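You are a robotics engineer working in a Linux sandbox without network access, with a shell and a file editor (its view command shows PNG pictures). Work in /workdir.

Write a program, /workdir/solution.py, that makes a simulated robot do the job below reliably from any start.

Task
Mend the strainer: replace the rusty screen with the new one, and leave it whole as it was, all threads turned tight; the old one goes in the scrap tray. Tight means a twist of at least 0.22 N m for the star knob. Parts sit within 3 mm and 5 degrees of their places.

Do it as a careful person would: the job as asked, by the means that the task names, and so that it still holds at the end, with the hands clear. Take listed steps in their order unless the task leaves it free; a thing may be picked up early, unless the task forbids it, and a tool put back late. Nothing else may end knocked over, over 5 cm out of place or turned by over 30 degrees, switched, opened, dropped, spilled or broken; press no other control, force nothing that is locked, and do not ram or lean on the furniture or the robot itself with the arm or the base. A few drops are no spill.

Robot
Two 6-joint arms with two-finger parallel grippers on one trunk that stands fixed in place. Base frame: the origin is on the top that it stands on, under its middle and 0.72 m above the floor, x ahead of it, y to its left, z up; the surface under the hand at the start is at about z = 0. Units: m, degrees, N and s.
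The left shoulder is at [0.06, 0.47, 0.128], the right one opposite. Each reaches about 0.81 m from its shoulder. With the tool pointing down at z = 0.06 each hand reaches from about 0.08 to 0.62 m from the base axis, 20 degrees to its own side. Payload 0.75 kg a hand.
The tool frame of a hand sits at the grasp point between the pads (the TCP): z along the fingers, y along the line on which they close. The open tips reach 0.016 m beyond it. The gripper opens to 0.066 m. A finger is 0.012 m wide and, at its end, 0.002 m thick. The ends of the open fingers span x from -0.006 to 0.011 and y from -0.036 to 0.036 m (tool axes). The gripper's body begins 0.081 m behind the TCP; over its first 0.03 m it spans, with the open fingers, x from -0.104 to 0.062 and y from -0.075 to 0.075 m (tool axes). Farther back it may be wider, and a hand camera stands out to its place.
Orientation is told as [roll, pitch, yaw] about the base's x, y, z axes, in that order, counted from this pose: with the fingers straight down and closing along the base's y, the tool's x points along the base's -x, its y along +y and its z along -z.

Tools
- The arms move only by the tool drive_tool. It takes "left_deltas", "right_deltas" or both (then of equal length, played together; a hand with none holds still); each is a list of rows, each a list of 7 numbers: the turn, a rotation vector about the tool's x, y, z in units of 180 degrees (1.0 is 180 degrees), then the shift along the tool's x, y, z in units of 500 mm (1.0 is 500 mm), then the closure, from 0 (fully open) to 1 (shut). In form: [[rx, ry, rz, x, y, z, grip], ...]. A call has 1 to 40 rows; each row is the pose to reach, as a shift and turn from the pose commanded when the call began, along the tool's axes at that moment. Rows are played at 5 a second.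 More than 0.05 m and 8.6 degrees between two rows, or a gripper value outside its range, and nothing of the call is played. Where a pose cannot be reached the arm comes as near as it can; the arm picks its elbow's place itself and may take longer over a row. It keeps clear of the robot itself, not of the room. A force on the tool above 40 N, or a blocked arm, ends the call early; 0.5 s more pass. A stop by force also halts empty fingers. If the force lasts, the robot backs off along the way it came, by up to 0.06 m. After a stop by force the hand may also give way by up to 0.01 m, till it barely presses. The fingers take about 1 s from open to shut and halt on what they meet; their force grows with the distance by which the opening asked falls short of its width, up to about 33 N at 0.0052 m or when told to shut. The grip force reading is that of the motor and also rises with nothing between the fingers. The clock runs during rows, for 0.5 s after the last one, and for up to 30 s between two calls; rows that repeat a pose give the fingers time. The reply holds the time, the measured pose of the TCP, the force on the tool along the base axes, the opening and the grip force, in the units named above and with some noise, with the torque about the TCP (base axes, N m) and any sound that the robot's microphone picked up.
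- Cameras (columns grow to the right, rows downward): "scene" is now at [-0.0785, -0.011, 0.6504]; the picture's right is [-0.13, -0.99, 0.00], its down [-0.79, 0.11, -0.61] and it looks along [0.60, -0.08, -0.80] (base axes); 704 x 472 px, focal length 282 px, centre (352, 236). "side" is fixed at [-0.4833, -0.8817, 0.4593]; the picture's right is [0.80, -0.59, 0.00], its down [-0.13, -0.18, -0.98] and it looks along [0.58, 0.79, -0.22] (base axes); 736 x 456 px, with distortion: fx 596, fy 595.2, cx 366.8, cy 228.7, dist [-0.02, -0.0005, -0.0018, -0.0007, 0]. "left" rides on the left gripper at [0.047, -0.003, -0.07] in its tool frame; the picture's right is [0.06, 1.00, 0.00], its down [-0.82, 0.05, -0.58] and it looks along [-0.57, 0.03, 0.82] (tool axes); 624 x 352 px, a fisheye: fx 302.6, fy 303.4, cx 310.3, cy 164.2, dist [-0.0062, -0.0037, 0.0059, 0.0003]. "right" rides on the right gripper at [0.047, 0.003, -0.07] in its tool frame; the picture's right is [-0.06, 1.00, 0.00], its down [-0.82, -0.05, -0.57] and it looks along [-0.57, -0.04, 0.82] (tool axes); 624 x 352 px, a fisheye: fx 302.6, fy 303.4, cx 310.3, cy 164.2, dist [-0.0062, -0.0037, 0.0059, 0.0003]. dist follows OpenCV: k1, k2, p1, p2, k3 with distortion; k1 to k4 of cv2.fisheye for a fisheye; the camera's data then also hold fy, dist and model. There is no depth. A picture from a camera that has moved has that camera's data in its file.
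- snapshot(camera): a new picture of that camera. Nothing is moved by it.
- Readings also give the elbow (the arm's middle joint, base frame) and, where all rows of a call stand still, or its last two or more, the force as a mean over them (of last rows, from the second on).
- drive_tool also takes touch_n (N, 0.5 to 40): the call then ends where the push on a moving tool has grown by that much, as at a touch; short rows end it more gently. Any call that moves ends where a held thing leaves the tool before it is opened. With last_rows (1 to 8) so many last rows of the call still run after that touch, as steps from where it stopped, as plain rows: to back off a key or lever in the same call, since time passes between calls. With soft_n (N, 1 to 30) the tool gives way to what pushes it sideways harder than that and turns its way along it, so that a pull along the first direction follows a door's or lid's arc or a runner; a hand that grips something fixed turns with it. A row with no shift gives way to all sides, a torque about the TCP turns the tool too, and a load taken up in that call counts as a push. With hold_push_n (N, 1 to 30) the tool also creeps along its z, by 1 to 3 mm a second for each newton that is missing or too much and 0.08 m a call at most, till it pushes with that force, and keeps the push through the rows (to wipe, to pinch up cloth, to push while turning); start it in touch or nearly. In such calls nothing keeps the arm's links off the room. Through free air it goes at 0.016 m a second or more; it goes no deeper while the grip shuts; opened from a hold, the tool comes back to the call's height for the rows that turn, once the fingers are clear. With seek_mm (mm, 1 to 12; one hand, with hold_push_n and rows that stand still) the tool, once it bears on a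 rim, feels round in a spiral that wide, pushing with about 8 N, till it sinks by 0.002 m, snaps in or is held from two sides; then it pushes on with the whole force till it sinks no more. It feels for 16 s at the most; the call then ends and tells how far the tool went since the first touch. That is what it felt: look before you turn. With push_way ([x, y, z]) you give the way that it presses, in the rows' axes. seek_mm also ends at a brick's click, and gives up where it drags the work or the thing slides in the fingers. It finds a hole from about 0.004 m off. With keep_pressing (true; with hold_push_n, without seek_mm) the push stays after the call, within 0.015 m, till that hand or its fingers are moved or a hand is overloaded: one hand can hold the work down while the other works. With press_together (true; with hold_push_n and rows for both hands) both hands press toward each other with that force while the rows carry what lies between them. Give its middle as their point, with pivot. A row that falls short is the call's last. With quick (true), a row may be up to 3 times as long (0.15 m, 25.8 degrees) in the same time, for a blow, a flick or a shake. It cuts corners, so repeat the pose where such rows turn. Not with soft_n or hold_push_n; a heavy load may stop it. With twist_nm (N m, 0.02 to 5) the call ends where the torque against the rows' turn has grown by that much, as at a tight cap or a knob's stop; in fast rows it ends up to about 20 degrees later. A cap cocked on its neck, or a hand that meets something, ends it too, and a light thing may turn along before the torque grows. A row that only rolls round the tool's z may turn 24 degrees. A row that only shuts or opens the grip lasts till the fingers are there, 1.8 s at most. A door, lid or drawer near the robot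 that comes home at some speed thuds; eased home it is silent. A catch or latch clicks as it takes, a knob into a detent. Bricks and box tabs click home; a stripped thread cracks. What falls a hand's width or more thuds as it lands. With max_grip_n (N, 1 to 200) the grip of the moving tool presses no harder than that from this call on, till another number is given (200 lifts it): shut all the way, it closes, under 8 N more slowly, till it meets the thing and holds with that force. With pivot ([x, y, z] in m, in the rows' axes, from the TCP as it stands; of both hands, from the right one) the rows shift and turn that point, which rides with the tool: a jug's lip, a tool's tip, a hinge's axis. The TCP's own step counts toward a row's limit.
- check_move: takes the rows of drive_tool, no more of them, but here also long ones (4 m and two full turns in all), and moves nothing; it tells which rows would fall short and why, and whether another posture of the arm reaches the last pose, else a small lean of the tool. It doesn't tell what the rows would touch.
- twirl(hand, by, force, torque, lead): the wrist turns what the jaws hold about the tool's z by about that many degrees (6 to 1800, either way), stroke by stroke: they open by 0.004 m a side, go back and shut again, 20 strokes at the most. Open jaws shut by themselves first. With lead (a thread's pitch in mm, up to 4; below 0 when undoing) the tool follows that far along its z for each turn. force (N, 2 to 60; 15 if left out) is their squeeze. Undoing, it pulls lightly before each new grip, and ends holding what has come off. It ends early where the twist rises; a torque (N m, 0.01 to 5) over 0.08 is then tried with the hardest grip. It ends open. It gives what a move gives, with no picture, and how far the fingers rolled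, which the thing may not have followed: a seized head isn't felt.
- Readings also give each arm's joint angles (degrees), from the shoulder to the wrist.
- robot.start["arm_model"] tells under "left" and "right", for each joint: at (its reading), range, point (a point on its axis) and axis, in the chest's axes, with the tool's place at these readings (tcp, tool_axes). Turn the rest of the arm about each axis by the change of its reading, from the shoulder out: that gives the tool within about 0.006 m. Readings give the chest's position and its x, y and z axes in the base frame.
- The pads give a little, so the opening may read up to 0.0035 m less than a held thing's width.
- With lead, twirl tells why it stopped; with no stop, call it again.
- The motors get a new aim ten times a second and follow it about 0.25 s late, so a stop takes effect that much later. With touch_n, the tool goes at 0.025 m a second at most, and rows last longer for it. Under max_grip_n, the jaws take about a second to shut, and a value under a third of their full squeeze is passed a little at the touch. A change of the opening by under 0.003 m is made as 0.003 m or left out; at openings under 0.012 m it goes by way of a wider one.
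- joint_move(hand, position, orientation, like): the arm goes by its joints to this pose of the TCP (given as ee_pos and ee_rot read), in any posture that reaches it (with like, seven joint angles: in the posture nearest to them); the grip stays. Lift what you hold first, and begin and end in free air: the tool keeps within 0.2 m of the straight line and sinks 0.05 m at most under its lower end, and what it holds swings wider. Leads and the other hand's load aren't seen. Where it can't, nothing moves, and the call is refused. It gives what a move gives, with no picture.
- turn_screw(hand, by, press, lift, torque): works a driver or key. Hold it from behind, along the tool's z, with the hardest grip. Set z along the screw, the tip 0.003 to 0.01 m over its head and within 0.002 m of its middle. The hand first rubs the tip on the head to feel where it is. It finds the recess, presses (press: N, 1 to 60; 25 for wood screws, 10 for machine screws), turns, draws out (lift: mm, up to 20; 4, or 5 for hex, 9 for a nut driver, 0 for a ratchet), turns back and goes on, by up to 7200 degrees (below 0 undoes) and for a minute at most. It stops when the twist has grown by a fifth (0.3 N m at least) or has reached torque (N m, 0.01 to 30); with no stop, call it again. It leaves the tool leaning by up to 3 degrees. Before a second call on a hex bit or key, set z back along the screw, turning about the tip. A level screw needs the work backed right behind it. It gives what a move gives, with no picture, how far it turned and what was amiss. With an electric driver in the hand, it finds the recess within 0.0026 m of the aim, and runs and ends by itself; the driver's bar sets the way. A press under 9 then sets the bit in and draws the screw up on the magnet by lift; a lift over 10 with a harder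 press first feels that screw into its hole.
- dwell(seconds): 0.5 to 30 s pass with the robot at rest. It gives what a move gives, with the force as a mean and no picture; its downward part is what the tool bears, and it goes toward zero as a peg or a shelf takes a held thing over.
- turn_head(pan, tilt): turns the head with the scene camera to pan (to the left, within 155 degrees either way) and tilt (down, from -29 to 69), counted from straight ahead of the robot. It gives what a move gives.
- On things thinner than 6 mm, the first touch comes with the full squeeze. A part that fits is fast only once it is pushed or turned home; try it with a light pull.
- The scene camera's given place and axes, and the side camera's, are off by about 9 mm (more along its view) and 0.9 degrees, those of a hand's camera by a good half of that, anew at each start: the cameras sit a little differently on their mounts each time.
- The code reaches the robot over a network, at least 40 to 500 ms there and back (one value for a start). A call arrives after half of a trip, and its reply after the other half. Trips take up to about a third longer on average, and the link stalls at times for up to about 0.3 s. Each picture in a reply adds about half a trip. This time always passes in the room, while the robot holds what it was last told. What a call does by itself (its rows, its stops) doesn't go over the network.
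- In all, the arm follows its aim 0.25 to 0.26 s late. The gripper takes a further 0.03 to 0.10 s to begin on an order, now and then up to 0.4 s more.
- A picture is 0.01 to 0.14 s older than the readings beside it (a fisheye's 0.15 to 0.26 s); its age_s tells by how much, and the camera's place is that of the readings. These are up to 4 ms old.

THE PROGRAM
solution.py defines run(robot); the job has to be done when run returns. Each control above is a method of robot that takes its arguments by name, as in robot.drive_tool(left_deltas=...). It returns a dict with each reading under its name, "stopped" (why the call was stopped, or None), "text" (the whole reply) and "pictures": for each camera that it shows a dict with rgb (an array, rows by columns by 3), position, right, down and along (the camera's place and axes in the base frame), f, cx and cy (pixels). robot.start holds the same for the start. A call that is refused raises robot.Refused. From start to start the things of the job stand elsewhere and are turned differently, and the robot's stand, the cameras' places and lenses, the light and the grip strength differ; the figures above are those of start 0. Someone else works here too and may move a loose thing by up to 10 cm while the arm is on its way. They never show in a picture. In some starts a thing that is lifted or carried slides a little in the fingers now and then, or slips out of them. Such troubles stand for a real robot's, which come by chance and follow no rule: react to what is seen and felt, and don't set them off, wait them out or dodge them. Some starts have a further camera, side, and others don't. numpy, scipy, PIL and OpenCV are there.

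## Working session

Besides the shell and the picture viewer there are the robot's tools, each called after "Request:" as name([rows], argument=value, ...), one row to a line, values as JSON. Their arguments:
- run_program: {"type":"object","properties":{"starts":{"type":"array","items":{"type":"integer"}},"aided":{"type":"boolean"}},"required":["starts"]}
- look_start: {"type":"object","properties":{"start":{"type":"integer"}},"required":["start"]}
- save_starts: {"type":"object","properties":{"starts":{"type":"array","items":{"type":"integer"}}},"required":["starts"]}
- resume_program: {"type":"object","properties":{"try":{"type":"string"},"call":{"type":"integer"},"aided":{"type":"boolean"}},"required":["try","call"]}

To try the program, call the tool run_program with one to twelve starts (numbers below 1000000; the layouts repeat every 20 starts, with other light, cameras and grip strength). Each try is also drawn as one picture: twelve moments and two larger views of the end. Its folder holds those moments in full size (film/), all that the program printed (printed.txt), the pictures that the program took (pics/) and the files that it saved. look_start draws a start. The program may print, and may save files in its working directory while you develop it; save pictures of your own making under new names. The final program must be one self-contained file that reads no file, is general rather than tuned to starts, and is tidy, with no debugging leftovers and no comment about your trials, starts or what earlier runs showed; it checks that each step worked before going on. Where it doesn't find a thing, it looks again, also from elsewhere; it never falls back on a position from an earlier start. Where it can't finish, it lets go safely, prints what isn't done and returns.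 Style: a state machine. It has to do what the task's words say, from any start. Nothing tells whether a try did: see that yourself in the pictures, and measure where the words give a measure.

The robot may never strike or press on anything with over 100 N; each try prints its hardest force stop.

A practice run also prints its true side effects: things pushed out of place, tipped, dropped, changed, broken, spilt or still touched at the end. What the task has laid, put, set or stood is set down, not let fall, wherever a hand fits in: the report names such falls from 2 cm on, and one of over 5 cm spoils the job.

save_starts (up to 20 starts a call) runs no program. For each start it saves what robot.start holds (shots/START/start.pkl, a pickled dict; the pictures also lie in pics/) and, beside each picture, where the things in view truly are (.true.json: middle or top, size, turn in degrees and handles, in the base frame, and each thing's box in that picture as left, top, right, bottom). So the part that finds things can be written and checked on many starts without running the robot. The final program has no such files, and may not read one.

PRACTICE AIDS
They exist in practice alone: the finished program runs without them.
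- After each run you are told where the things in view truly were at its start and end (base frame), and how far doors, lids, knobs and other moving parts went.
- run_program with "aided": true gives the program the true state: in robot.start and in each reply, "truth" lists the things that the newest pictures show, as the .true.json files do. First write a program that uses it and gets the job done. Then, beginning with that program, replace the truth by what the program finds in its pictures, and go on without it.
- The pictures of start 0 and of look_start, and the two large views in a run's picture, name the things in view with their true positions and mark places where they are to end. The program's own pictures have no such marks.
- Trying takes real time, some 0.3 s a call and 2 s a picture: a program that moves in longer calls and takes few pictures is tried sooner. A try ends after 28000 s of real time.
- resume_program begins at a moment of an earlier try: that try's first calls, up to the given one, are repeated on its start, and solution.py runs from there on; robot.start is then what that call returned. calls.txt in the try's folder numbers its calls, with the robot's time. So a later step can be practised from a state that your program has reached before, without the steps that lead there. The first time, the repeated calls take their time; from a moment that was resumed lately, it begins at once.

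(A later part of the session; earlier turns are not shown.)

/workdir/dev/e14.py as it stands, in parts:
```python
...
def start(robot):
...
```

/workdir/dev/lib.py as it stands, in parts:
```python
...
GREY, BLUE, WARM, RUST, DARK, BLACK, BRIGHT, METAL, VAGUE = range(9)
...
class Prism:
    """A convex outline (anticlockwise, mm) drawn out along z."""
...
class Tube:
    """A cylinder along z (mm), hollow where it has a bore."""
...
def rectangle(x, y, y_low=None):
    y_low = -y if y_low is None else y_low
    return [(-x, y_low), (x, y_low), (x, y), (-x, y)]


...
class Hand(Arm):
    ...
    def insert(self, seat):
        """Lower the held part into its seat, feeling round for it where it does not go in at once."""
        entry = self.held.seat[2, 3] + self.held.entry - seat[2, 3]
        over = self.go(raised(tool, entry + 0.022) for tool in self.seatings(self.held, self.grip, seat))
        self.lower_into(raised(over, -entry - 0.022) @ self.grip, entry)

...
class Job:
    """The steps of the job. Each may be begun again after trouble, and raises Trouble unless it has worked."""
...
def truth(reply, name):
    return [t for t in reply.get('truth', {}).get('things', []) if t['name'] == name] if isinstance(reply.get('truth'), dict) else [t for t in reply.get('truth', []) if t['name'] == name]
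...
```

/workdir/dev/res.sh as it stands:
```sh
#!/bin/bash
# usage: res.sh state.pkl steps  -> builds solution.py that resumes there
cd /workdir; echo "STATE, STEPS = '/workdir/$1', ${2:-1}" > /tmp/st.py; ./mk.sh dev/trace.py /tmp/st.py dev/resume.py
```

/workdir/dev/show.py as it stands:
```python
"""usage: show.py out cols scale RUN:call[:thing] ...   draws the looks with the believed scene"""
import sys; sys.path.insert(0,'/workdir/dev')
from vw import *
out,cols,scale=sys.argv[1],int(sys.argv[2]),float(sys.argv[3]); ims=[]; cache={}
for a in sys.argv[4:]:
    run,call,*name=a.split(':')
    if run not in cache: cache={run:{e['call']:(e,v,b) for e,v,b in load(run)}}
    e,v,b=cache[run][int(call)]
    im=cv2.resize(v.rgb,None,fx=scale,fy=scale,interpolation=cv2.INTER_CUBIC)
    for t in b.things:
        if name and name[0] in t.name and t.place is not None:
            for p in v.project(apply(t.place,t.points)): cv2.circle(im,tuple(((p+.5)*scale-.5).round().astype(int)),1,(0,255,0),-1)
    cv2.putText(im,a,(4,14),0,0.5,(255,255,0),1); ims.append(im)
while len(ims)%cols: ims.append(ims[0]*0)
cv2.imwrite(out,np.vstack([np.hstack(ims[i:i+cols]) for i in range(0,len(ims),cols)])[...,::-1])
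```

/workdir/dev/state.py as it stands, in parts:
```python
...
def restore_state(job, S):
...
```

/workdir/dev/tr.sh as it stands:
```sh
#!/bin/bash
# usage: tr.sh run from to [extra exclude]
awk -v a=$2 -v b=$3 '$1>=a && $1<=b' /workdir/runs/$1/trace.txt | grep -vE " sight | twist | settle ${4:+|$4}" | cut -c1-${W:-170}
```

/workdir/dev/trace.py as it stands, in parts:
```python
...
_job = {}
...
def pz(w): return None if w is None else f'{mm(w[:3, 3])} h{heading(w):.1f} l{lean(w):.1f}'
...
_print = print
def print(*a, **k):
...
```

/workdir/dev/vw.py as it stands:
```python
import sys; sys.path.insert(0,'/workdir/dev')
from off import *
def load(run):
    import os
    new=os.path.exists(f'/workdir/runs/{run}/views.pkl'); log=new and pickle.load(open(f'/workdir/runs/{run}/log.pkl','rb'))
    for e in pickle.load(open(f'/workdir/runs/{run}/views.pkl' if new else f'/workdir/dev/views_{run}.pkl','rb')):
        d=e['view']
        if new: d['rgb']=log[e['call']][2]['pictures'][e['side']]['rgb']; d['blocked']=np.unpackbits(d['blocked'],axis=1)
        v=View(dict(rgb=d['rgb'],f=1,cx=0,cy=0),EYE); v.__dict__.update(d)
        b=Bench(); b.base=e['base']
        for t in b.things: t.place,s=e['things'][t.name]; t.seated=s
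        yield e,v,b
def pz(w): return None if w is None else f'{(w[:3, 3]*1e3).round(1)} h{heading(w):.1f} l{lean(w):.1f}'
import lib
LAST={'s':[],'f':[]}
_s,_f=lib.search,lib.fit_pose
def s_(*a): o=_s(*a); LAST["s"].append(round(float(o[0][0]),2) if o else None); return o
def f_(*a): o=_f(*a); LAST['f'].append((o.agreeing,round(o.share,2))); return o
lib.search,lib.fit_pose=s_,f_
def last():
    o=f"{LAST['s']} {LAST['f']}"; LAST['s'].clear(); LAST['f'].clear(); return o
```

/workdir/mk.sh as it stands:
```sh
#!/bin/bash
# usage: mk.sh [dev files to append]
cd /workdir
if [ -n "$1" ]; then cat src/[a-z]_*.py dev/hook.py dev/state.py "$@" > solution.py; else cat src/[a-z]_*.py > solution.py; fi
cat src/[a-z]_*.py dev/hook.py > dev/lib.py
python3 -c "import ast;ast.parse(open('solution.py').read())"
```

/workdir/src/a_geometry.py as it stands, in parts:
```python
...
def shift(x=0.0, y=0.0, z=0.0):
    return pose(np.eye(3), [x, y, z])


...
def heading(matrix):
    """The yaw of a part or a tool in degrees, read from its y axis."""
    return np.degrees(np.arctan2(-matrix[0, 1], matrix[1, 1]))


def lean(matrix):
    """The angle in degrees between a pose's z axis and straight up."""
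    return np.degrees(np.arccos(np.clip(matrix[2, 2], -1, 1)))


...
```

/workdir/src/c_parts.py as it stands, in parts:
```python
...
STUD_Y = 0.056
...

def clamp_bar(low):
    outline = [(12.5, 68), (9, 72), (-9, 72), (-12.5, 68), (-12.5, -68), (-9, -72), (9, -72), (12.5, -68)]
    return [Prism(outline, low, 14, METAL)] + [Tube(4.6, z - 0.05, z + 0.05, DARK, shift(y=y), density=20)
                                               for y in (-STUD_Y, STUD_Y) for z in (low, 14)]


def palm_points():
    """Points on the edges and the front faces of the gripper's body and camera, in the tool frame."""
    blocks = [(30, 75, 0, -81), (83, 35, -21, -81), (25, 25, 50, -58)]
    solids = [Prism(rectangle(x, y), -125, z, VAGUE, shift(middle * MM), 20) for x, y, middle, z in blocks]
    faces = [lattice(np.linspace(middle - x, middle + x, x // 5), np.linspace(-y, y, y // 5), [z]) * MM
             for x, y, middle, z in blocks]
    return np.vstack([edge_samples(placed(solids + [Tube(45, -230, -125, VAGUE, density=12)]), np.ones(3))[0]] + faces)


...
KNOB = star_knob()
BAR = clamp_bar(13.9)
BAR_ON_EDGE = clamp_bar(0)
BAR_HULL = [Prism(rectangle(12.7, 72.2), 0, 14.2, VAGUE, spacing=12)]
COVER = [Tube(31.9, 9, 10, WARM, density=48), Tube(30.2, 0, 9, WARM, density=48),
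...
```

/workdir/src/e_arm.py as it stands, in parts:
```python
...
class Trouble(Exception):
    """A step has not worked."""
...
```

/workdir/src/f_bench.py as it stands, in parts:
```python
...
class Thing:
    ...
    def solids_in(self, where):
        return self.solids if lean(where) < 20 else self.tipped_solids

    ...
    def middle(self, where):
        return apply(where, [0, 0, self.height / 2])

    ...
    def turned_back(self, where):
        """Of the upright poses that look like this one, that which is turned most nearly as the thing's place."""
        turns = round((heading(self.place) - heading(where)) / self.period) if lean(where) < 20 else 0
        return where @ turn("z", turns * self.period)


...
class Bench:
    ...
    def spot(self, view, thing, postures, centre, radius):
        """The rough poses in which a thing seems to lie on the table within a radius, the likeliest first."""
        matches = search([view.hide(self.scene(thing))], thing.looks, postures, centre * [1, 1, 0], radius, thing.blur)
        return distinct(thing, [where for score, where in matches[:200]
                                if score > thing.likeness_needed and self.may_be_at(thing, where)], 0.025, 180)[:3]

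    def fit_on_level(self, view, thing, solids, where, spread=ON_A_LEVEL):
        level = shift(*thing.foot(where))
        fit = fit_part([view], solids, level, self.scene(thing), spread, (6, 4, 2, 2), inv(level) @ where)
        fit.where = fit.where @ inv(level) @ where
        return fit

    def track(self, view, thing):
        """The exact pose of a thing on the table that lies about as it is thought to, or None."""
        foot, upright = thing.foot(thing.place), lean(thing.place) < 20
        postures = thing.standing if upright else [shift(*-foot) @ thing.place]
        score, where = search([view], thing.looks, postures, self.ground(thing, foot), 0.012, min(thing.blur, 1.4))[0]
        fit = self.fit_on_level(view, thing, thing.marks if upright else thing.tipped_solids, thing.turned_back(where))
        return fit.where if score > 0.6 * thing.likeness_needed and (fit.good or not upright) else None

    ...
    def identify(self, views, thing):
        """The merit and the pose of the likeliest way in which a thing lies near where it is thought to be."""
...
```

```bash
cd /workdir; dev/tr.sh 028_start133 199 240 | head -40; dev/tr.sh 028_start136 328 392 | grep -E "located|##|rate|sink|lift" | head -40; python3 dev/show.py view/a.png 2 1.3 028_start133:207 028_start133:209 028_start133:211
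```

```text
199 t488 ## trouble: the left arm was stopped: stopped in row 8 (left hand): the held thing left the tool; the commanded pose is now the measured one
203 t496 left go [114.2 154.9 255. ] h-60.0 l180.0 off [-2.4  1.5  7.3] w 0.066 [52. -6. 90.  1. 95. -9.]
204 t496 spot clamp bar ['[170.4 127.4   0. ] h-0.0 l0.0'] [0.57] [[184, 126, 13, -89.0, 90]]
206 t513 left go [150.4 162.1 174.2] h-60.0 l180.0 off [ 1.2 -0.7  0.4] w 0.066 [ 46.  -0. 101.   1.  79. -15.]
208 t518 left go [135.7 107.4 174.2] h30.0 l180.0 off [-0.8  0.6 -0.3] w 0.066 [54.  6. 93.  1. 81. 83.]
210 t525 left go [205.  147.4 174.2] h-150.0 l180.0 off [-0.4 -0.1  0.3] w 0.066 [  42.    9.   89.    1.   82. -108.]
211 t525   rate clamp bar 3 0.67 [186.  125.7   7.4] h10 l0
211 t525   rate clamp bar 3 0.56 [184.2 134.5   7.1] h-13 l0
212 t535 left go [ 37.2 312.5 330. ] h-0.1 l180.0 off [-2.6  4.   3.1] w 0.066 [ 39. -34. 100.   2. 113.  38.]
213 t535 spot clamp bar [] [0.4] [[184, 126, 13, -89.0, 90]]
216 t535 spot clamp bar [] [0.49] [[184, 126, 13, -89.0, 90]]
218 t567 left go [120. 160. 255.] h-0.0 l180.0 off [-0.6 -0.4  0.7] w 0.066 [51. -5. 90.  1. 95. 50.]
219 t567 spot clamp bar ['[171.8 126.9   0. ] h-0.0 l0.0'] [0.58] [[184, 126, 13, -89.0, 90]]
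221 t585 left go [120.   0. 255.] h-0.0 l180.0 off [-0.2 -0.9 -5.1] w 0.066 [ 63.  25.  50.   1. 105.  62.]
222 t585 spot clamp bar ['[171.6 123.2   0. ] h-0.0 l0.0'] [0.61] [[184, 126, 13, -89.0, 90]]
224 t605 left go [-40. 160. 255.] h-0.0 l180.0 off [-0.2  0.2  1.7] w 0.066 [ 79. -18. 103.   1.  94.  78.]
225 t605 spot clamp bar ['[172.7 126.9   0. ] h-0.0 l0.0'] [0.58] [[184, 126, 13, -89.0, 90]]
227 t628 left go [-40.   0. 255.] h-0.0 l180.0 off [-0.7 -0.7 -3.2] w 0.066 [ 83.  14.  68.   1. 100.  82.]
228 t628 spot clamp bar [] [0.41] [[184, 126, 13, -89.0, 90]]
230 t652 left go [285.4 140.  255. ] h30.0 l180.0 off [ 2.4  0.6 -3.8] w 0.066 [ 36.  25.  50.   2. 106.  65.]
231 t652 spot clamp bar [] [0.31] [[184, 126, 13, -89.0, 90]]
233 t659 left go [125.4 300.  255. ] h30.0 l180.0 off [-1.9  0.9  2.6] w 0.066 [ 28. -22. 106.   2.  95.  58.]
234 t659 spot clamp bar [] [0.3] [[184, 126, 13, -89.0, 90]]
236 t682 left go [-40. 320. 255.] h-0.0 l180.0 off [-1.7  1.6  1.6] w 0.066 [ 64. -48. 122.   1. 105.  63.]
237 t682 spot clamp bar [] [0.38] [[184, 126, 13, -89.0, 90]]
238 t700 left go [ 37.2 312.5 330. ] h-0.1 l180.0 off [ 3.4 -1.1 -2.9] w 0.066 [ 39. -32. 100.   2. 113.  38.]
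240 t706 right go [ 125.4 -180.   255. ] h30.0 l180.0 off [-1.2  0.2 -0.7] w 0.066 [58.  9. 73. -1. 98. 29.]
328 t956 ## trouble: the left arm was stopped: injected
339 t988   rate cover 3 1.08 [ 69.  197.6  27.6] h179 l108
339 t988   rate cover 3 1.03 [ 63.1 195.1  28. ] h103 l108
339 t988   rate cover 3 1.08 [ 68.4 203.7  27.8] h-108 l108
339 t988   rate cover 3 0.93 [ 64.5 205.8  27.9] h-63 l108
339 t988   rate cover 3 0.94 [ 59.3 203.   27.6] h-1 l108
339 t988 located cover [ 69.  197.6  27.6] h179 l108 None
345 t1011 sink [ 0.7 -0.6 -0.4] F [1.0, -0.7, 2.8]
346 t1014 ## trouble: the fingers missed the cover
355 t1036   rate cover 3 1.08 [ 58.4 208.   27.9] h-167 l108
355 t1036   rate cover 3 1.01 [ 56.  203.8  27.9] h148 l108
355 t1036   rate cover 3 1.03 [ 58.2 212.   27.9] h-124 l108
355 t1036 located cover [ 58.4 208.   27.9] h-167 l108 [[53, 210, 19, -76.0, 180]]
361 t1058 sink [-0.9  0.5  1.2] F [1.8, -1.2, 3.1]
362 t1061 ## trouble: the fingers missed the cover
371 t1083   rate cover 3 0.99 [ 47.5 213.4  27.7] h-153 l108
371 t1083   rate cover 3 0.73 [ 47.9 203.6  27.7] h159 l108
371 t1083   rate cover 3 0.68 [ 43.3 208.6  27.8] h136 l108
381 t1111   rate cover 3 1.09 [ 40.9 208.6  27.6] h147 l108
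381 t1111   rate cover 3 1.14 [ 43.5 214.5  28. ] h-137 l108
381 t1111   rate cover 3 0.96 [ 34.4 217.1  27.7] h-18 l108
381 t1111   rate cover 3 1.07 [ 41.6 218.   27.7] h-93 l108
381 t1111 located cover [ 43.5 214.5  28. ] h-137 l108 None
387 t1129 sink [ 0.  -1.7 -0.5] F [1.5, -0.8, 3.5]
388 t1131 ## trouble: the fingers missed the cover
```

View /workdir/view/a.png

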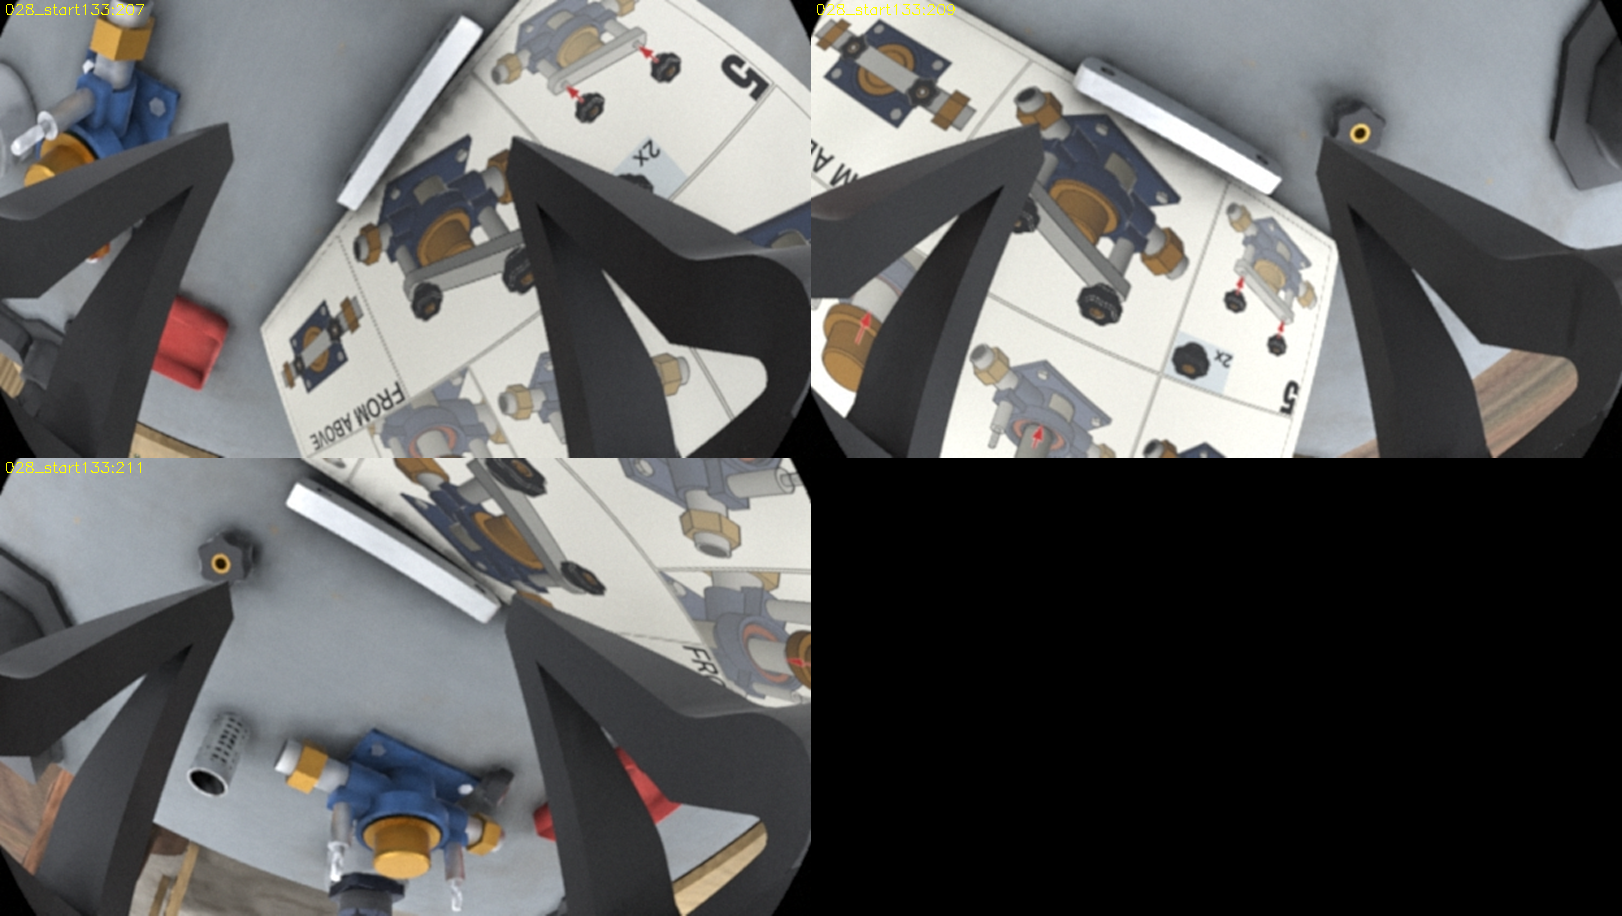

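```bash
cd /workdir; cat > /tmp/e3.py <<'E'
import sys; sys.path.insert(0,'/workdir/dev'); from ed import *
C,F='src/c_parts.py','src/f_bench.py'
cut(C,'def clamp_bar(low):','def palm_points','''def bar_holes(z):
    return [Tube(4.6, z - 0.05, z + 0.05, DARK, shift(y=y), density=20) for y in (-STUD_Y, STUD_Y)]


''')
sub(C,"BAR = clamp_bar(13.9)\nBAR_ON_EDGE = clamp_bar(0)\n","""BAR = [Prism([(12.5, 68), (9, 72), (-9, 72), (-12.5, 68), (-12.5, -68), (-9, -72), (9, -72), (12.5, -68)],
             13.9, 14, METAL), *bar_holes(14)]
BAR_ON_EDGE = [Prism(rectangle(0.1, 70), 0, 14, METAL, shift(0.0124)), Prism(rectangle(12.3, 69.9), 0.01, 13.99, GREY),
               *bar_holes(0), *bar_holes(14)]
""")
sub(F,"return self.solids if lean(where) < 20 else self.tipped_solids","return self.solids if lean(where) < 50 else self.tipped_solids")
sub(F,"""        fit = self.fit_on_level(view, thing, thing.marks if upright else thing.tipped_solids, thing.turned_back(where))
""","""        fit = self.fit_on_level(view, thing, thing.marks if upright else thing.solids_in(where),
                                thing.turned_back(where))
""")
E
python3 /tmp/e3.py; ./mk.sh dev/trace.py; cat > dev/t52.py <<'E'
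from vw import *
import time
for run,spotc,calls,name,p in [('028_start133',204,[207,209,211],'clamp bar',(.184,.126,.013)),('028_start136',None,[351,353,355],'cover',(.053,.21,.019))]:
    cache={e['call']:(e,v,b) for e,v,b in load(run) if e['call'] in calls+[spotc]}
    views=[cache[c][1] for c in calls]; b=cache[calls[0]][2]
    th=[t for t in b.things if name in t.name][0]; p=np.array(p)
    if spotc:
        th.place=None; t=time.time()
        print('spot',[(pz(w),(th.middle(w)*1e3).round()) for w in b.spot(cache[spotc][1],th,th.standing+th.lying[::2],np.array([.15,.13,0]),.2)],last(),time.time()-t)
    for d in ([.004,-.003,0],[-.012,.002,0]):
        t=time.time(); th.place=shift(*p*[1,1,0]+d)
        m,w=b.identify(views,th); last()
        print(run,'%.2f'%m,'l%.0f h%.0f'%(lean(w),heading(w)),'err',((th.middle(w)-p)*1e3).round(),'t',round(time.time()-t))
E
python3 dev/t52.py; cat /tmp/od1.txt /tmp/od2.txt | tail -22
```

```text
spot [('[174.2 127.6  12.7] h180.0 l90.0', array([181., 128.,  13.]))] [0.65] [] 27.809807300567627
028_start133 1.62 l90 h-179 err [-0.  0. -0.] t 6
028_start133 1.59 l90 h-179 err [-0.  1. -0.] t 8
028_start136 1.73 l180 h150 err [-0. -1.  0.] t 3
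028_start136 1.73 l180 h150 err [-0. -1.  0.] t 3
028_start133 85 1 trouble: the right arm was stopped: injected
028_start133 199 3 trouble: the left arm was stopped: stopped in row 8 (left hand): the h
calls 201 clock 490.5 real 59 cpu 55
028_start135 86 1 trouble: the right arm was stopped: injected
028_start135 212 2 trouble: the left arm was stopped: injected
028_start135 277 3 trouble: the left arm was stopped: injected
028_start139 150 3 trouble: the left arm was stopped: stopped in row 6 (left hand): the h
028_start139 224 5 trouble: the right arm was stopped: injected
calls 226 clock 587.4 real 49 cpu 48
028_start140 151 3 trouble: the left arm was stopped: injected
028_start140 269 7 trouble: the left arm was stopped: injected
calls 271 clock 651.6 real 109 cpu 150
028_start142 208 2 trouble: the left arm was stopped: injected
```

```bash
cd /workdir; cat > dev/resume.py <<'E'
# ---- dev: go on from the dumped state whose last reply is robot.start
import glob
_S = {}
_init = Job.__init__
def _restored(s, robot):
    for f in glob.glob('/workdir/dev/states/*.pkl') + sorted(glob.glob('/workdir/runs/*/state_*.pkl'))[::-1]:
        S = pickle.load(open(f, 'rb'))
        r = S['hands'][S['hand']][0]['reply']
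        if abs(r['clock'] - robot.start['clock']) < 0.25 and all(norm(np.subtract(r[k], robot.start[k])) < 0.002 for k in ('left_ee_pos', 'right_ee_pos')): break
    else: raise SystemExit('no state')
    _S.update(S); _print('state', f)
    robot.start = S['start']; robot.log[0] = ('start', {}, S['start']); _init(s, robot); restore_state(s, S); _job['step'] = S['step']
    t = truth(S['start'], 'strainer cover')
    if t: _job['c'] = np.array(t[0]['centre']) * [1, 1, 0]
Job.__init__ = _restored
_steps_of = steps_of
def steps_of(job):
    steps = _steps_of(job)[_S['step']:][:STEPS]; name, action = steps[0]; first = [True]
    def once():
        if first: first.pop(); raise Trouble('resumed')
        action()
    return [(name, once)] + steps[1:]
STEPS = 1
LIMIT = 2000
E
rm dev/res.sh; ./mk.sh dev/trace.py dev/resume.py; sleep 200; cat /tmp/od1.txt /tmp/od2.txt | grep -v calls | cut -c1-40; pgrep -f olddump
```

```text
028_start133 85 1 trouble: the right arm
028_start133 199 3 trouble: the left arm
028_start135 86 1 trouble: the right arm
028_start135 212 2 trouble: the left arm
028_start135 277 3 trouble: the left arm
028_start136 73 1 trouble: the right arm
028_start136 328 7 trouble: the left arm
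028_start138 71 1 trouble: the left arm 
028_start139 150 3 trouble: the left arm
028_start139 224 5 trouble: the right ar
028_start140 151 3 trouble: the left arm
028_start140 269 7 trouble: the left arm
028_start142 208 2 trouble: the left arm
028_start143 204 5 trouble: the right ar
9119
```

Request:
resume_program(try="028_start133", call=199, aided=true)

```text
start 133: the program ran to its end; ended at 597 s after 33 calls; force stops 0; side effects: none; picture: runs/029_start133/film.png
truly, at the start (base frame, m): new screen middle [0.12, 0.213, 0.034], turned -5.0 degrees; strainer cover middle [0.15, 0.05, 0.075], turned -90.0 degrees; clamp bar middle [0.15, 0.05, 0.1], turned -90.0 degrees; star knob middle [0.15, 0.106, 0.118], turned -90.0 degrees; star knob middle [0.15, -0.006, 0.118], turned -90.0 degrees; scrap tray top [0.24, -0.175, 0.004], turned -90.0 degrees; leaflet middle [0.426, 0.118, 0.133], turned -91.0 degrees; scrap tray middle [0.24, -0.175, 0.015], turned -90.0 degrees; burner cap middle [0.11, -0.31, 0.009], turned -102.0 degrees
truly, at the end (base frame, m): 
state /workdir/dev/states/028_start133_199.pkl
0 trouble: resumed
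calls 34 clock 596.1 real 113 cpu 30
```

```bash
cd /workdir; dev/tr.sh 029_start133 0 100
```

```text
0 t0 ## trouble: resumed
4 t496 left go [114.2 154.9 255. ] h-60.0 l180.0 off [-2.3  1.   6.7] w 0.066 [52. -6. 90.  1. 94. -9.]
5 t496 spot clamp bar ['[172.8 127.4  12.7] h180.0 l90.0'] [0.62] [[184, 126, 13, -89.0, 90]]
7 t519 left go [159.9 162.1 185.4] h-60.0 l180.0 off [ 0.8  0.1 -0. ] w 0.066 [ 45.   1.  98.   1.  82. -15.]
9 t524 left go [145.3 107.4 185.4] h30.0 l180.0 off [-1.2 -0.3  0.8] w 0.066 [53.  6. 90.  1. 84. 82.]
11 t531 left go [214.6 147.4 185.4] h-150.0 l180.0 off [ 0.7 -0.   0.4] w 0.066 [  41.   10.   85.    1.   85. -109.]
12 t531   rate clamp bar 3 1.60 [183.6 126.8  13.2] h-179 l90
12 t531   rate clamp bar 3 0.69 [192.8 125.5  12.7] h172 l90
12 t531   rate clamp bar 3 0.64 [186.3 125.8   7.3] h-170 l0
12 t531   rate clamp bar 3 0.57 [184.7 137.6   7.1] h167 l0
12 t531 located clamp bar [183.6 126.8  13.2] h-179 l90 [[184, 126, 13, -89.0, 90]]
15 t548 left go [185.5 128.9  55.9] h90.9 l168.0 off [ 0.5 -0.4 -0.2] w 0.0451 [ 42.  11. 111.  13.  50. 125.]
16 t548 track clamp bar [176.  122.9  14.4] h-179.1 l90.0 [0.77] (129, 1.0) [[184, 126, 13, -89.0, 90]]
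19 t554 sink [-0.9 -2.1  1.7] F [-2.1, 0.4, 9.1]
21 t557 lift clamp bar grip [-3.3  7.1 17.5] h-90.0 l90.0 w 0.0136
22 t567 left go [176.7 373.4  53.8] h-0.0 l130.0 off [-1.1 -1.4 -1.2] w 0.0136 [-22.   8. 133.  51.  71. -54.]
26 t576 let go [177.5 369.7  88.1] h0.3 l129.2
28 t583 left go [161.2 391.8 204.1] h-60.0 l180.0 off [0.5 0.7 3.1] w 0.0655 [  5. -21. 115.   2.  85. -56.]
30 t588 left go [146.6 337.1 204.1] h30.0 l180.0 off [ 1.6 -0.4 -1.1] w 0.0655 [ 19. -20. 115.   1.  85.  48.]
32 t596 left go [215.9 377.1 204.1] h-150.0 l180.0 off [-0.1  0.5 -2. ] w 0.0655 [   7.   -9.  105.    2.   84. -143.]
33 t596   rate clamp bar 3 1.96 [183.8 359.1   7.2] h97 l0
33 t596   rate clamp bar 3 1.02 [182.4 366.9   7. ] h105 l0
33 t596   rate clamp bar 3 0.67 [185.5 342.2  12.7] h104 l90
33 t596   rate clamp bar 3 0.73 [184.1 347.3   6.9] h85 l0
33 t596   rate clamp bar 3 0.51 [195.4 350.7  12.9] h115 l90
33 t596 located clamp bar [183.8 359.1   7.2] h97 l0 [[184, 359, 7, -173.0, 180]]
33 t596 ## done: lift off the clamp bar
```

Request:
resume_program(try="028_start135", call=277, aided=true)

```text
start 135: the program ran to its end; ended at 738 s after 12 calls; force stops 0; side effects: none; picture: runs/030_start135/film.png
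truly, at the start (base frame, m): new screen middle [0.189, 0.239, 0.034], turned 109.0 degrees; strainer cover middle [0.2, 0.05, 0.075], turned -90.0 degrees; clamp bar middle [0.2, 0.05, 0.1], turned -90.0 degrees; star knob middle [0.2, 0.106, 0.118], turned -90.0 degrees; star knob middle [0.2, -0.006, 0.118], turned -90.0 degrees; scrap tray top [0.29, -0.175, 0.004], turned -90.0 degrees; scrap tray middle [0.29, -0.175, 0.015], turned -90.0 degrees; leaflet middle [0.518, -0.025, 0.133], turned -78.0 degrees; burner cap middle [0.16, -0.31, 0.009], turned -102.0 degrees
truly, at the end (base frame, m): new screen middle [0.189, 0.239, 0.034], turned 109.0 degrees; strainer cover middle [0.2, 0.05, 0.075], turned -90.0 degrees; clamp bar middle [0.389, 0.137, 0.007], turned -89.0 degrees; star knob middle [0.38, 0.307, 0.012], turned 29.0 degrees; star knob middle [0.301, 0.269, 0.012], turned 16.0 degrees; scrap tray top [0.29, -0.178, 0.004], turned -89.0 degrees; leaflet middle [0.536, -0.027, 0.133], turned -82.0 degrees; burner cap middle [0.16, -0.31, 0.009], turned -102.0 degrees; scrap tray middle [0.29, -0.178, 0.015], turned -89.0 degrees
state /workdir/dev/states/028_start135_277.pkl
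0 trouble: resumed
calls 13 clock 738.2 real 55 cpu 27
```

Request:
resume_program(try="028_start136", call=328, aided=true)

```text
start 136: the program ran to its end; ended at 1177 s after 74 calls; force stops 0; side effects: none; picture: runs/031_start136/film.png
truly, at the start (base frame, m): new screen middle [0.302, 0.259, 0.034], turned 169.0 degrees; strainer cover middle [0.2, 0.0, 0.075], turned -90.0 degrees; clamp bar middle [0.2, 0.0, 0.1], turned -90.0 degrees; star knob middle [0.2, 0.056, 0.118], turned -90.0 degrees; star knob middle [0.2, -0.056, 0.118], turned -90.0 degrees; scrap tray top [0.29, -0.225, 0.004], turned -90.0 degrees; leaflet middle [0.481, 0.106, 0.133], turned -85.0 degrees; scrap tray middle [0.29, -0.225, 0.015], turned -90.0 degrees; burner cap middle [0.16, -0.36, 0.009], turned -102.0 degrees
truly, at the end (base frame, m): new screen middle [0.201, 0.0, 0.05], turned 134.0 degrees; strainer cover middle [0.2, -0.001, 0.075], turned -65.0 degrees; clamp bar middle [0.32, 0.381, 0.007], turned -1.0 degrees; star knob middle [0.301, 0.141, 0.012], turned 118.0 degrees; star knob middle [0.362, 0.202, 0.015], turned -137.0 degrees; rusty screen middle [0.29, -0.223, 0.038], turned -121.0 degrees; scrap tray top [0.29, -0.225, 0.004], turned -90.0 degrees; scrap tray middle [0.29, -0.225, 0.015], turned -90.0 degrees; leaflet middle [0.481, 0.106, 0.133], turned -85.0 degrees; burner cap middle [0.16, -0.36, 0.009], turned -102.0 degrees
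state /workdir/dev/states/028_start136_328.pkl
0 trouble: resumed
calls 75 clock 1176.3 real 206 cpu 23
```

Request:
resume_program(try="028_start142", call=208, aided=true)

```text
start 142: the program ran to its end; ended at 605 s after 59 calls; force stops 0; side effects: none; picture: runs/032_start142/film.png
truly, at the start (base frame, m): new screen middle [0.237, 0.174, 0.034], turned 94.0 degrees; strainer cover middle [0.1, 0.1, 0.075], turned -90.0 degrees; clamp bar middle [0.1, 0.1, 0.1], turned -90.0 degrees; star knob middle [0.1, 0.156, 0.118], turned -90.0 degrees; star knob middle [0.1, 0.044, 0.118], turned -90.0 degrees; scrap tray top [0.19, -0.125, 0.004], turned -90.0 degrees; leaflet middle [0.415, 0.122, 0.133], turned -78.0 degrees; burner cap middle [0.06, -0.26, 0.009], turned -102.0 degrees
truly, at the end (base frame, m): new screen middle [0.237, 0.174, 0.034], turned 94.0 degrees; strainer cover middle [0.1, 0.1, 0.075], turned -90.0 degrees; clamp bar middle [0.1, 0.1, 0.1], turned -90.0 degrees; star knob middle [0.2, 0.021, 0.012], turned 45.0 degrees; star knob middle [0.261, 0.06, 0.012], turned 46.0 degrees; scrap tray top [0.19, -0.129, 0.004], turned -90.0 degrees; scrap tray middle [0.19, -0.129, 0.015], turned -90.0 degrees; leaflet middle [0.415, 0.122, 0.133], turned -78.0 degrees; burner cap middle [0.06, -0.26, 0.009], turned -102.0 degrees
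state /workdir/dev/states/028_start142_208.pkl
0 trouble: resumed
calls 60 clock 604.6 real 185 cpu 45
```

Request:
resume_program(try="028_start143", call=204, aided=true)

```text
start 143: the program ran to its end; ended at 597 s after 42 calls; force stops 0; side effects: none; picture: runs/033_start143/film.png
truly, at the start (base frame, m): new screen middle [0.143, 0.007, 0.034], turned 136.0 degrees; strainer cover middle [0.2, 0.1, 0.075], turned -90.0 degrees; clamp bar middle [0.2, 0.1, 0.1], turned -90.0 degrees; star knob middle [0.2, 0.156, 0.118], turned -90.0 degrees; star knob middle [0.2, 0.044, 0.118], turned -90.0 degrees; scrap tray top [0.29, -0.125, 0.004], turned -90.0 degrees; scrap tray middle [0.29, -0.125, 0.015], turned -90.0 degrees; leaflet middle [0.454, 0.208, 0.133], turned -102.0 degrees; burner cap middle [0.16, -0.26, 0.009], turned -102.0 degrees
truly, at the end (base frame, m): new screen middle [0.143, 0.007, 0.034], turned 136.0 degrees; strainer cover middle [0.18, 0.302, 0.019], turned -74.0 degrees; clamp bar middle [0.078, 0.159, 0.007], turned 90.0 degrees; star knob middle [0.323, 0.419, 0.012], turned 180.0 degrees; star knob middle [0.281, 0.3, 0.012], turned 148.0 degrees; rusty screen middle [0.29, -0.121, 0.022], turned 89.0 degrees; scrap tray top [0.29, -0.125, 0.004], turned -90.0 degrees; scrap tray middle [0.29, -0.125, 0.015], turned -90.0 degrees; burner cap middle [0.16, -0.26, 0.009], turned -102.0 degrees; leaflet middle [0.454, 0.208, 0.133], turned -102.0 degrees
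state /workdir/dev/states/028_start143_204.pkl
0 trouble: resumed
calls 43 clock 596.5 real 115 cpu 11
```

Request:
resume_program(try="028_start140", call=269, aided=true)

```text
start 140: the program ran to its end; ended at 727 s after 36 calls; force stops 0; side effects: none; picture: runs/034_start140/film.png
truly, at the start (base frame, m): new screen middle [0.294, 0.132, 0.034], turned -38.0 degrees; strainer cover middle [0.2, 0.1, 0.075], turned -90.0 degrees; clamp bar middle [0.2, 0.1, 0.1], turned -90.0 degrees; star knob middle [0.2, 0.156, 0.118], turned -90.0 degrees; star knob middle [0.2, 0.044, 0.118], turned -90.0 degrees; scrap tray top [0.29, -0.125, 0.004], turned -90.0 degrees; leaflet middle [0.475, 0.19, 0.133], turned -89.0 degrees; burner cap middle [0.16, -0.26, 0.009], turned -102.0 degrees
truly, at the end (base frame, m): 
state /workdir/dev/states/028_start140_269.pkl
0 trouble: resumed
calls 37 clock 726.7 real 77 cpu 10
```

```bash
cd /workdir; for r in 030_start135 031_start136 032_start142 033_start143 034_start140; do echo "=== $r"; dev/tr.sh $r 0 200 "rate| go " ; done
```

```text
=== 030_start135
0 t0 ## trouble: resumed
5 t702 spot clamp bar ['[178.3  87.9   0. ] h170.0 l0.0'] [0.62] [[189, 87, 7, -89.0, 180]]
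12 t738 located clamp bar [181.2  86.7   7.1] h-171 l0 [[189, 87, 7, -89.0, 180]]
12 t738 ## done: lift off the clamp bar
=== 031_start136
0 t0 ## trouble: resumed
4 t963 spot cover ['[ 66.7 198.5  37. ] h150.0 l180.0'] [0.59] [[0, 0, 75, -90.0, 0]]
11 t988 located cover [ 64.9 200.2  19.4] h150 l180 None
14 t1000 track cover [ 67.4 200.5  36.9] h150.0 l180.0 [0.58] (42, 0.58) None
16 t1007 sink [-0.2 -0.7  0.8] F [0.5, -1.8, 4.1]
18 t1011 lift cover grip [-15.   -0.2  -7.5] h-155.9 l40.1 w 0.0588
30 t1047 located cover [-76.3 195.5  27.7] h39 l108 [[-77, 195, 28, -70.0, 108]]
33 t1056 track cover [-57.2 198.6  33.5] h38.9 l108.0 [0.64] (53, 0.82) [[-77, 195, 28, -70.0, 108]]
35 t1063 sink [ 0.5 -0.6  0.3] F [-0.9, -0.5, 3.5]
37 t1067 lift cover grip [-21.8  -0.   18.4] h32.7 l111.7 w 0.0462
49 t1104 located cover [-77.6 211.6  18.5] h-165 l0 [[-78, 211, 19, 132.0, 0]]
53 t1122 track cover [-77.4 211.6  -0.2] h-165.0 l0.0 [0.95] (77, 1.0) [[-78, 211, 19, 132.0, 0]]
57 t1133 sink [0.4 0.5 0.5] F [1.3, -1.2, 5.4]
60 t1138 lift cover grip [ 0.9  0.1 33.8] h-59.9 l179.8 w 0.0462
62 t1146 regauge True [ 0.1 -0.2 48.6] h-59.9 l179.7 part [ 0.8  0.3 81.7] h0.0 l0.7 [[1, 0, 100, -65.0, 1]]
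70 t1168 sink [ 0.4 -0.7  1.3] F [0.2, -2.1, 1.5]
71 t1172 in seat [ 0.5 -0.8  0.4] F [1.4, -3.0, 5.6] [[0, -1, 75, -65.0, 0]]
74 t1176 sits cover True (68, 0.99) [[0, -1, 75, -65.0, 0]]
74 t1176 ## done: put on the cover
=== 032_start142
0 t0 ## trouble: resumed
4 t426 spot left star knob ['[201.9 -16.9   8.3] h133.8 l53.0', '[185.4 233.4  16.4] h120.0 l90.0'] [0.44] [[112, -128, 15, 16.0, 51], [161, -40, 12, 46.0, 0]]
20 t487 spot left star knob ['[ 110.9 -123.7    0. ] h10.0 l0.0'] [0.42] [[112, -128, 15, 16.0, 51], [161, -40, 12, 46.0, 0]]
35 t529 located left star knob [ 113.2 -129.3   15.1] h-74 l53 [[112, -128, 15, 16.0, 51], [161, -40, 12, 46.0, 0]]
35 t529 rough right 207 ('[ 110.9 -121.3   25.5] h-27.5 l156.0', np.float64(0.6))
35 t529 rough right 207 ('[ 110.9 -121.3   25.5] h-27.5 l156.0', np.float64(0.6))
38 t545 track left star knob [ 121.2 -131.9    7.9] h-70.9 l53.0 [0.48] (43, 0.63) [[112, -128, 15, 16.0, 51], [161, -40, 12, 46.0, 0]]
42 t553 sink [-0.   0.7 -0.2] F [0.5, 3.8, 4.6]
44 t557 lift left star knob grip [-7.   0.  20.8] h56.4 l151.1 w 0.0356
47 t566 regauge True [-6.9 -0.1 21.6] h56.4 l151.1 part [ 99.9 -78.3  17.4] h-44.7 l0.2 [[100, -79, 31, 45.0, 1], [161, -40, 12, 46.0, 0]]
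59 t604 located left star knob [100.2 -79.2  11.3] h-45 l0 [[100, -79, 12, 45.0, 0], [161, -40, 12, 46.0, 0]]
59 t604 ## done: unscrew the left star knob
=== 033_start143
0 t0 ## trouble: resumed
9 t501 located scrap tray [  89.8 -225.    14.9] h-0 l0 [[90, -225, 15, -90.0, 0]]
9 t501 tray_floor [0. 0.]
17 t526 located rusty screen [-7.5 14.6 73.3] h-146 l65 [[-8, 15, 73, -50.0, 64]]
26 t558 sink [ 0.4  0.7 -1.2] F [-0.4, -2.9, 2.0]
28 t562 lift rusty screen grip [-38.5   0.    9.3] h34.3 l91.6 w 0.0343
32 t571 tray_floor [0. 0.]
42 t596 located scrap tray [  89.6 -225.2   15.1] h0 l0 [[90, -225, 15, -90.0, 0]]
42 t596 tray_floor [0.45 0.45]
42 t596 ## done: scrap the rusty screen
=== 034_start140
0 t0 ## trouble: resumed
5 t657 spot cover ['[-176.1   63.2    0. ] h-0.0 l0.0'] [0.95] [[0, 0, 75, -90.0, 0]]
12 t674 located cover [-176.9   64.2   18.5] h0 l0 None
16 t689 track cover [-177.3   63.3   -0.5] h0.0 l0.1 [0.94] (82, 1.0) None
19 t695 sink [-0.5  1.  -0.2] F [-0.2, -1.6, 4.6]
22 t699 lift cover grip [-0.  -0.2 33.2] h45.2 l179.8 w 0.046
24 t703 regauge True [-0.  -0.  33.2] h45.2 l179.9 part [-3.2  0.9 98.6] h0.1 l1.0 None
32 t720 sink [-0.3 -0.   1. ] F [2.0, -1.3, 1.4]
33 t723 in seat [1.1 0.5 1.6] F [0.9, 1.4, 11.3] None
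36 t726 sits cover True (70, 0.91) None
36 t726 ## done: put on the cover
```

```bash
cd /workdir; ls dev/states; sed -i 's/^STEPS = 1/STEPS = 6/' dev/resume.py; ./mk.sh dev/trace.py dev/resume.py
```

```text
028_start133_199.pkl
028_start133_85.pkl
028_start135_212.pkl
028_start135_277.pkl
028_start135_86.pkl
028_start136_328.pkl
028_start136_73.pkl
028_start138_279.pkl
028_start138_326.pkl
028_start138_71.pkl
028_start139_150.pkl
028_start139_224.pkl
028_start140_151.pkl
028_start140_269.pkl
028_start142_208.pkl
028_start143_204.pkl
```

Request:
resume_program(try="028_start135", call=277, aided=true)

```text
start 135: the program ran to its end; ended at 1153 s after 190 calls; force stops 0; side effects: none; picture: runs/035_start135/film.png
truly, at the start (base frame, m): new screen middle [0.189, 0.239, 0.034], turned 109.0 degrees; strainer cover middle [0.2, 0.05, 0.075], turned -90.0 degrees; clamp bar middle [0.2, 0.05, 0.1], turned -90.0 degrees; star knob middle [0.2, 0.106, 0.118], turned -90.0 degrees; star knob middle [0.2, -0.006, 0.118], turned -90.0 degrees; scrap tray top [0.29, -0.175, 0.004], turned -90.0 degrees; scrap tray middle [0.29, -0.175, 0.015], turned -90.0 degrees; leaflet middle [0.518, -0.025, 0.133], turned -78.0 degrees; burner cap middle [0.16, -0.31, 0.009], turned -102.0 degrees
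truly, at the end (base frame, m): new screen middle [0.201, 0.05, 0.05], turned 109.0 degrees; strainer cover middle [0.2, 0.051, 0.075], turned -90.0 degrees; clamp bar middle [0.2, 0.049, 0.1], turned 90.0 degrees; star knob middle [0.38, 0.307, 0.012], turned 29.0 degrees; star knob middle [0.301, 0.269, 0.012], turned 16.0 degrees; rusty screen middle [0.291, -0.177, 0.038], turned -104.0 degrees; scrap tray top [0.29, -0.178, 0.004], turned -89.0 degrees; scrap tray middle [0.29, -0.178, 0.015], turned -89.0 degrees; burner cap middle [0.16, -0.31, 0.009], turned -102.0 degrees; leaflet middle [0.536, -0.027, 0.133], turned -82.0 degrees
state /workdir/dev/states/028_start135_277.pkl
0 trouble: resumed
calls 191 clock 1152.5 real 538 cpu 53
```

```bash
cd /workdir; sed -i 's/^STEPS = 6/STEPS = 1/' dev/resume.py; ./mk.sh dev/trace.py dev/resume.py
```

```text
(no output)
```

Request:
resume_program(try="028_start138", call=326, aided=true)

```text
start 138: the program ran to its end; ended at 1010 s after 43 calls; force stops 0; side effects: none; picture: runs/036_start138/film.png
truly, at the start (base frame, m): new screen middle [0.085, 0.121, 0.034], turned 16.0 degrees; strainer cover middle [0.2, 0.1, 0.075], turned -90.0 degrees; clamp bar middle [0.2, 0.1, 0.1], turned -90.0 degrees; star knob middle [0.2, 0.156, 0.118], turned -90.0 degrees; star knob middle [0.2, 0.044, 0.118], turned -90.0 degrees; scrap tray top [0.29, -0.125, 0.004], turned -90.0 degrees; leaflet middle [0.45, 0.233, 0.133], turned -91.0 degrees; scrap tray middle [0.29, -0.125, 0.015], turned -90.0 degrees; burner cap middle [0.16, -0.26, 0.009], turned -102.0 degrees
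truly, at the end (base frame, m): new screen middle [0.085, 0.121, 0.034], turned 16.0 degrees; strainer cover middle [0.178, 0.298, 0.019], turned -76.0 degrees; clamp bar middle [0.001, 0.179, 0.007], turned -90.0 degrees; star knob middle [0.28, 0.401, 0.012], turned 163.0 degrees; star knob middle [0.282, 0.298, 0.012], turned 179.0 degrees; rusty screen middle [0.289, -0.124, 0.038], turned -120.0 degrees; scrap tray top [0.29, -0.125, 0.004], turned -90.0 degrees; scrap tray middle [0.29, -0.125, 0.015], turned -90.0 degrees; burner cap middle [0.16, -0.26, 0.009], turned -102.0 degrees; leaflet middle [0.45, 0.233, 0.133], turned -91.0 degrees
state /workdir/dev/states/028_start138_326.pkl
0 trouble: resumed
calls 44 clock 1009.6 real 114 cpu 9
```

Request:
resume_program(try="028_start139", call=224, aided=true)

```text
start 139: the program ran to its end; ended at 720 s after 44 calls; force stops 0; side effects: none; picture: runs/037_start139/film.png
truly, at the start (base frame, m): new screen middle [0.06, 0.099, 0.034], turned 175.0 degrees; strainer cover middle [0.2, 0.1, 0.075], turned -90.0 degrees; clamp bar middle [0.2, 0.1, 0.1], turned -90.0 degrees; star knob middle [0.2, 0.156, 0.118], turned -90.0 degrees; star knob middle [0.2, 0.044, 0.118], turned -90.0 degrees; scrap tray top [0.29, -0.125, 0.004], turned -90.0 degrees; leaflet middle [0.501, 0.062, 0.133], turned -86.0 degrees; burner cap middle [0.16, -0.26, 0.009], turned -102.0 degrees
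truly, at the end (base frame, m): new screen middle [0.06, 0.099, 0.034], turned 175.0 degrees; strainer cover middle [0.5, 0.38, 0.019], turned 45.0 degrees; clamp bar middle [0.341, 0.418, 0.007], turned 0.0 degrees; star knob middle [0.302, 0.317, 0.012], turned 150.0 degrees; star knob middle [0.321, 0.1, 0.012], turned 103.0 degrees; rusty screen middle [0.288, -0.123, 0.038], turned -102.0 degrees; scrap tray top [0.29, -0.125, 0.004], turned -90.0 degrees; scrap tray middle [0.29, -0.125, 0.015], turned -90.0 degrees; burner cap middle [0.16, -0.26, 0.009], turned -102.0 degrees; leaflet middle [0.501, 0.062, 0.133], turned -86.0 degrees
state /workdir/dev/states/028_start139_224.pkl
0 trouble: resumed
calls 45 clock 718.9 real 134 cpu 14
```

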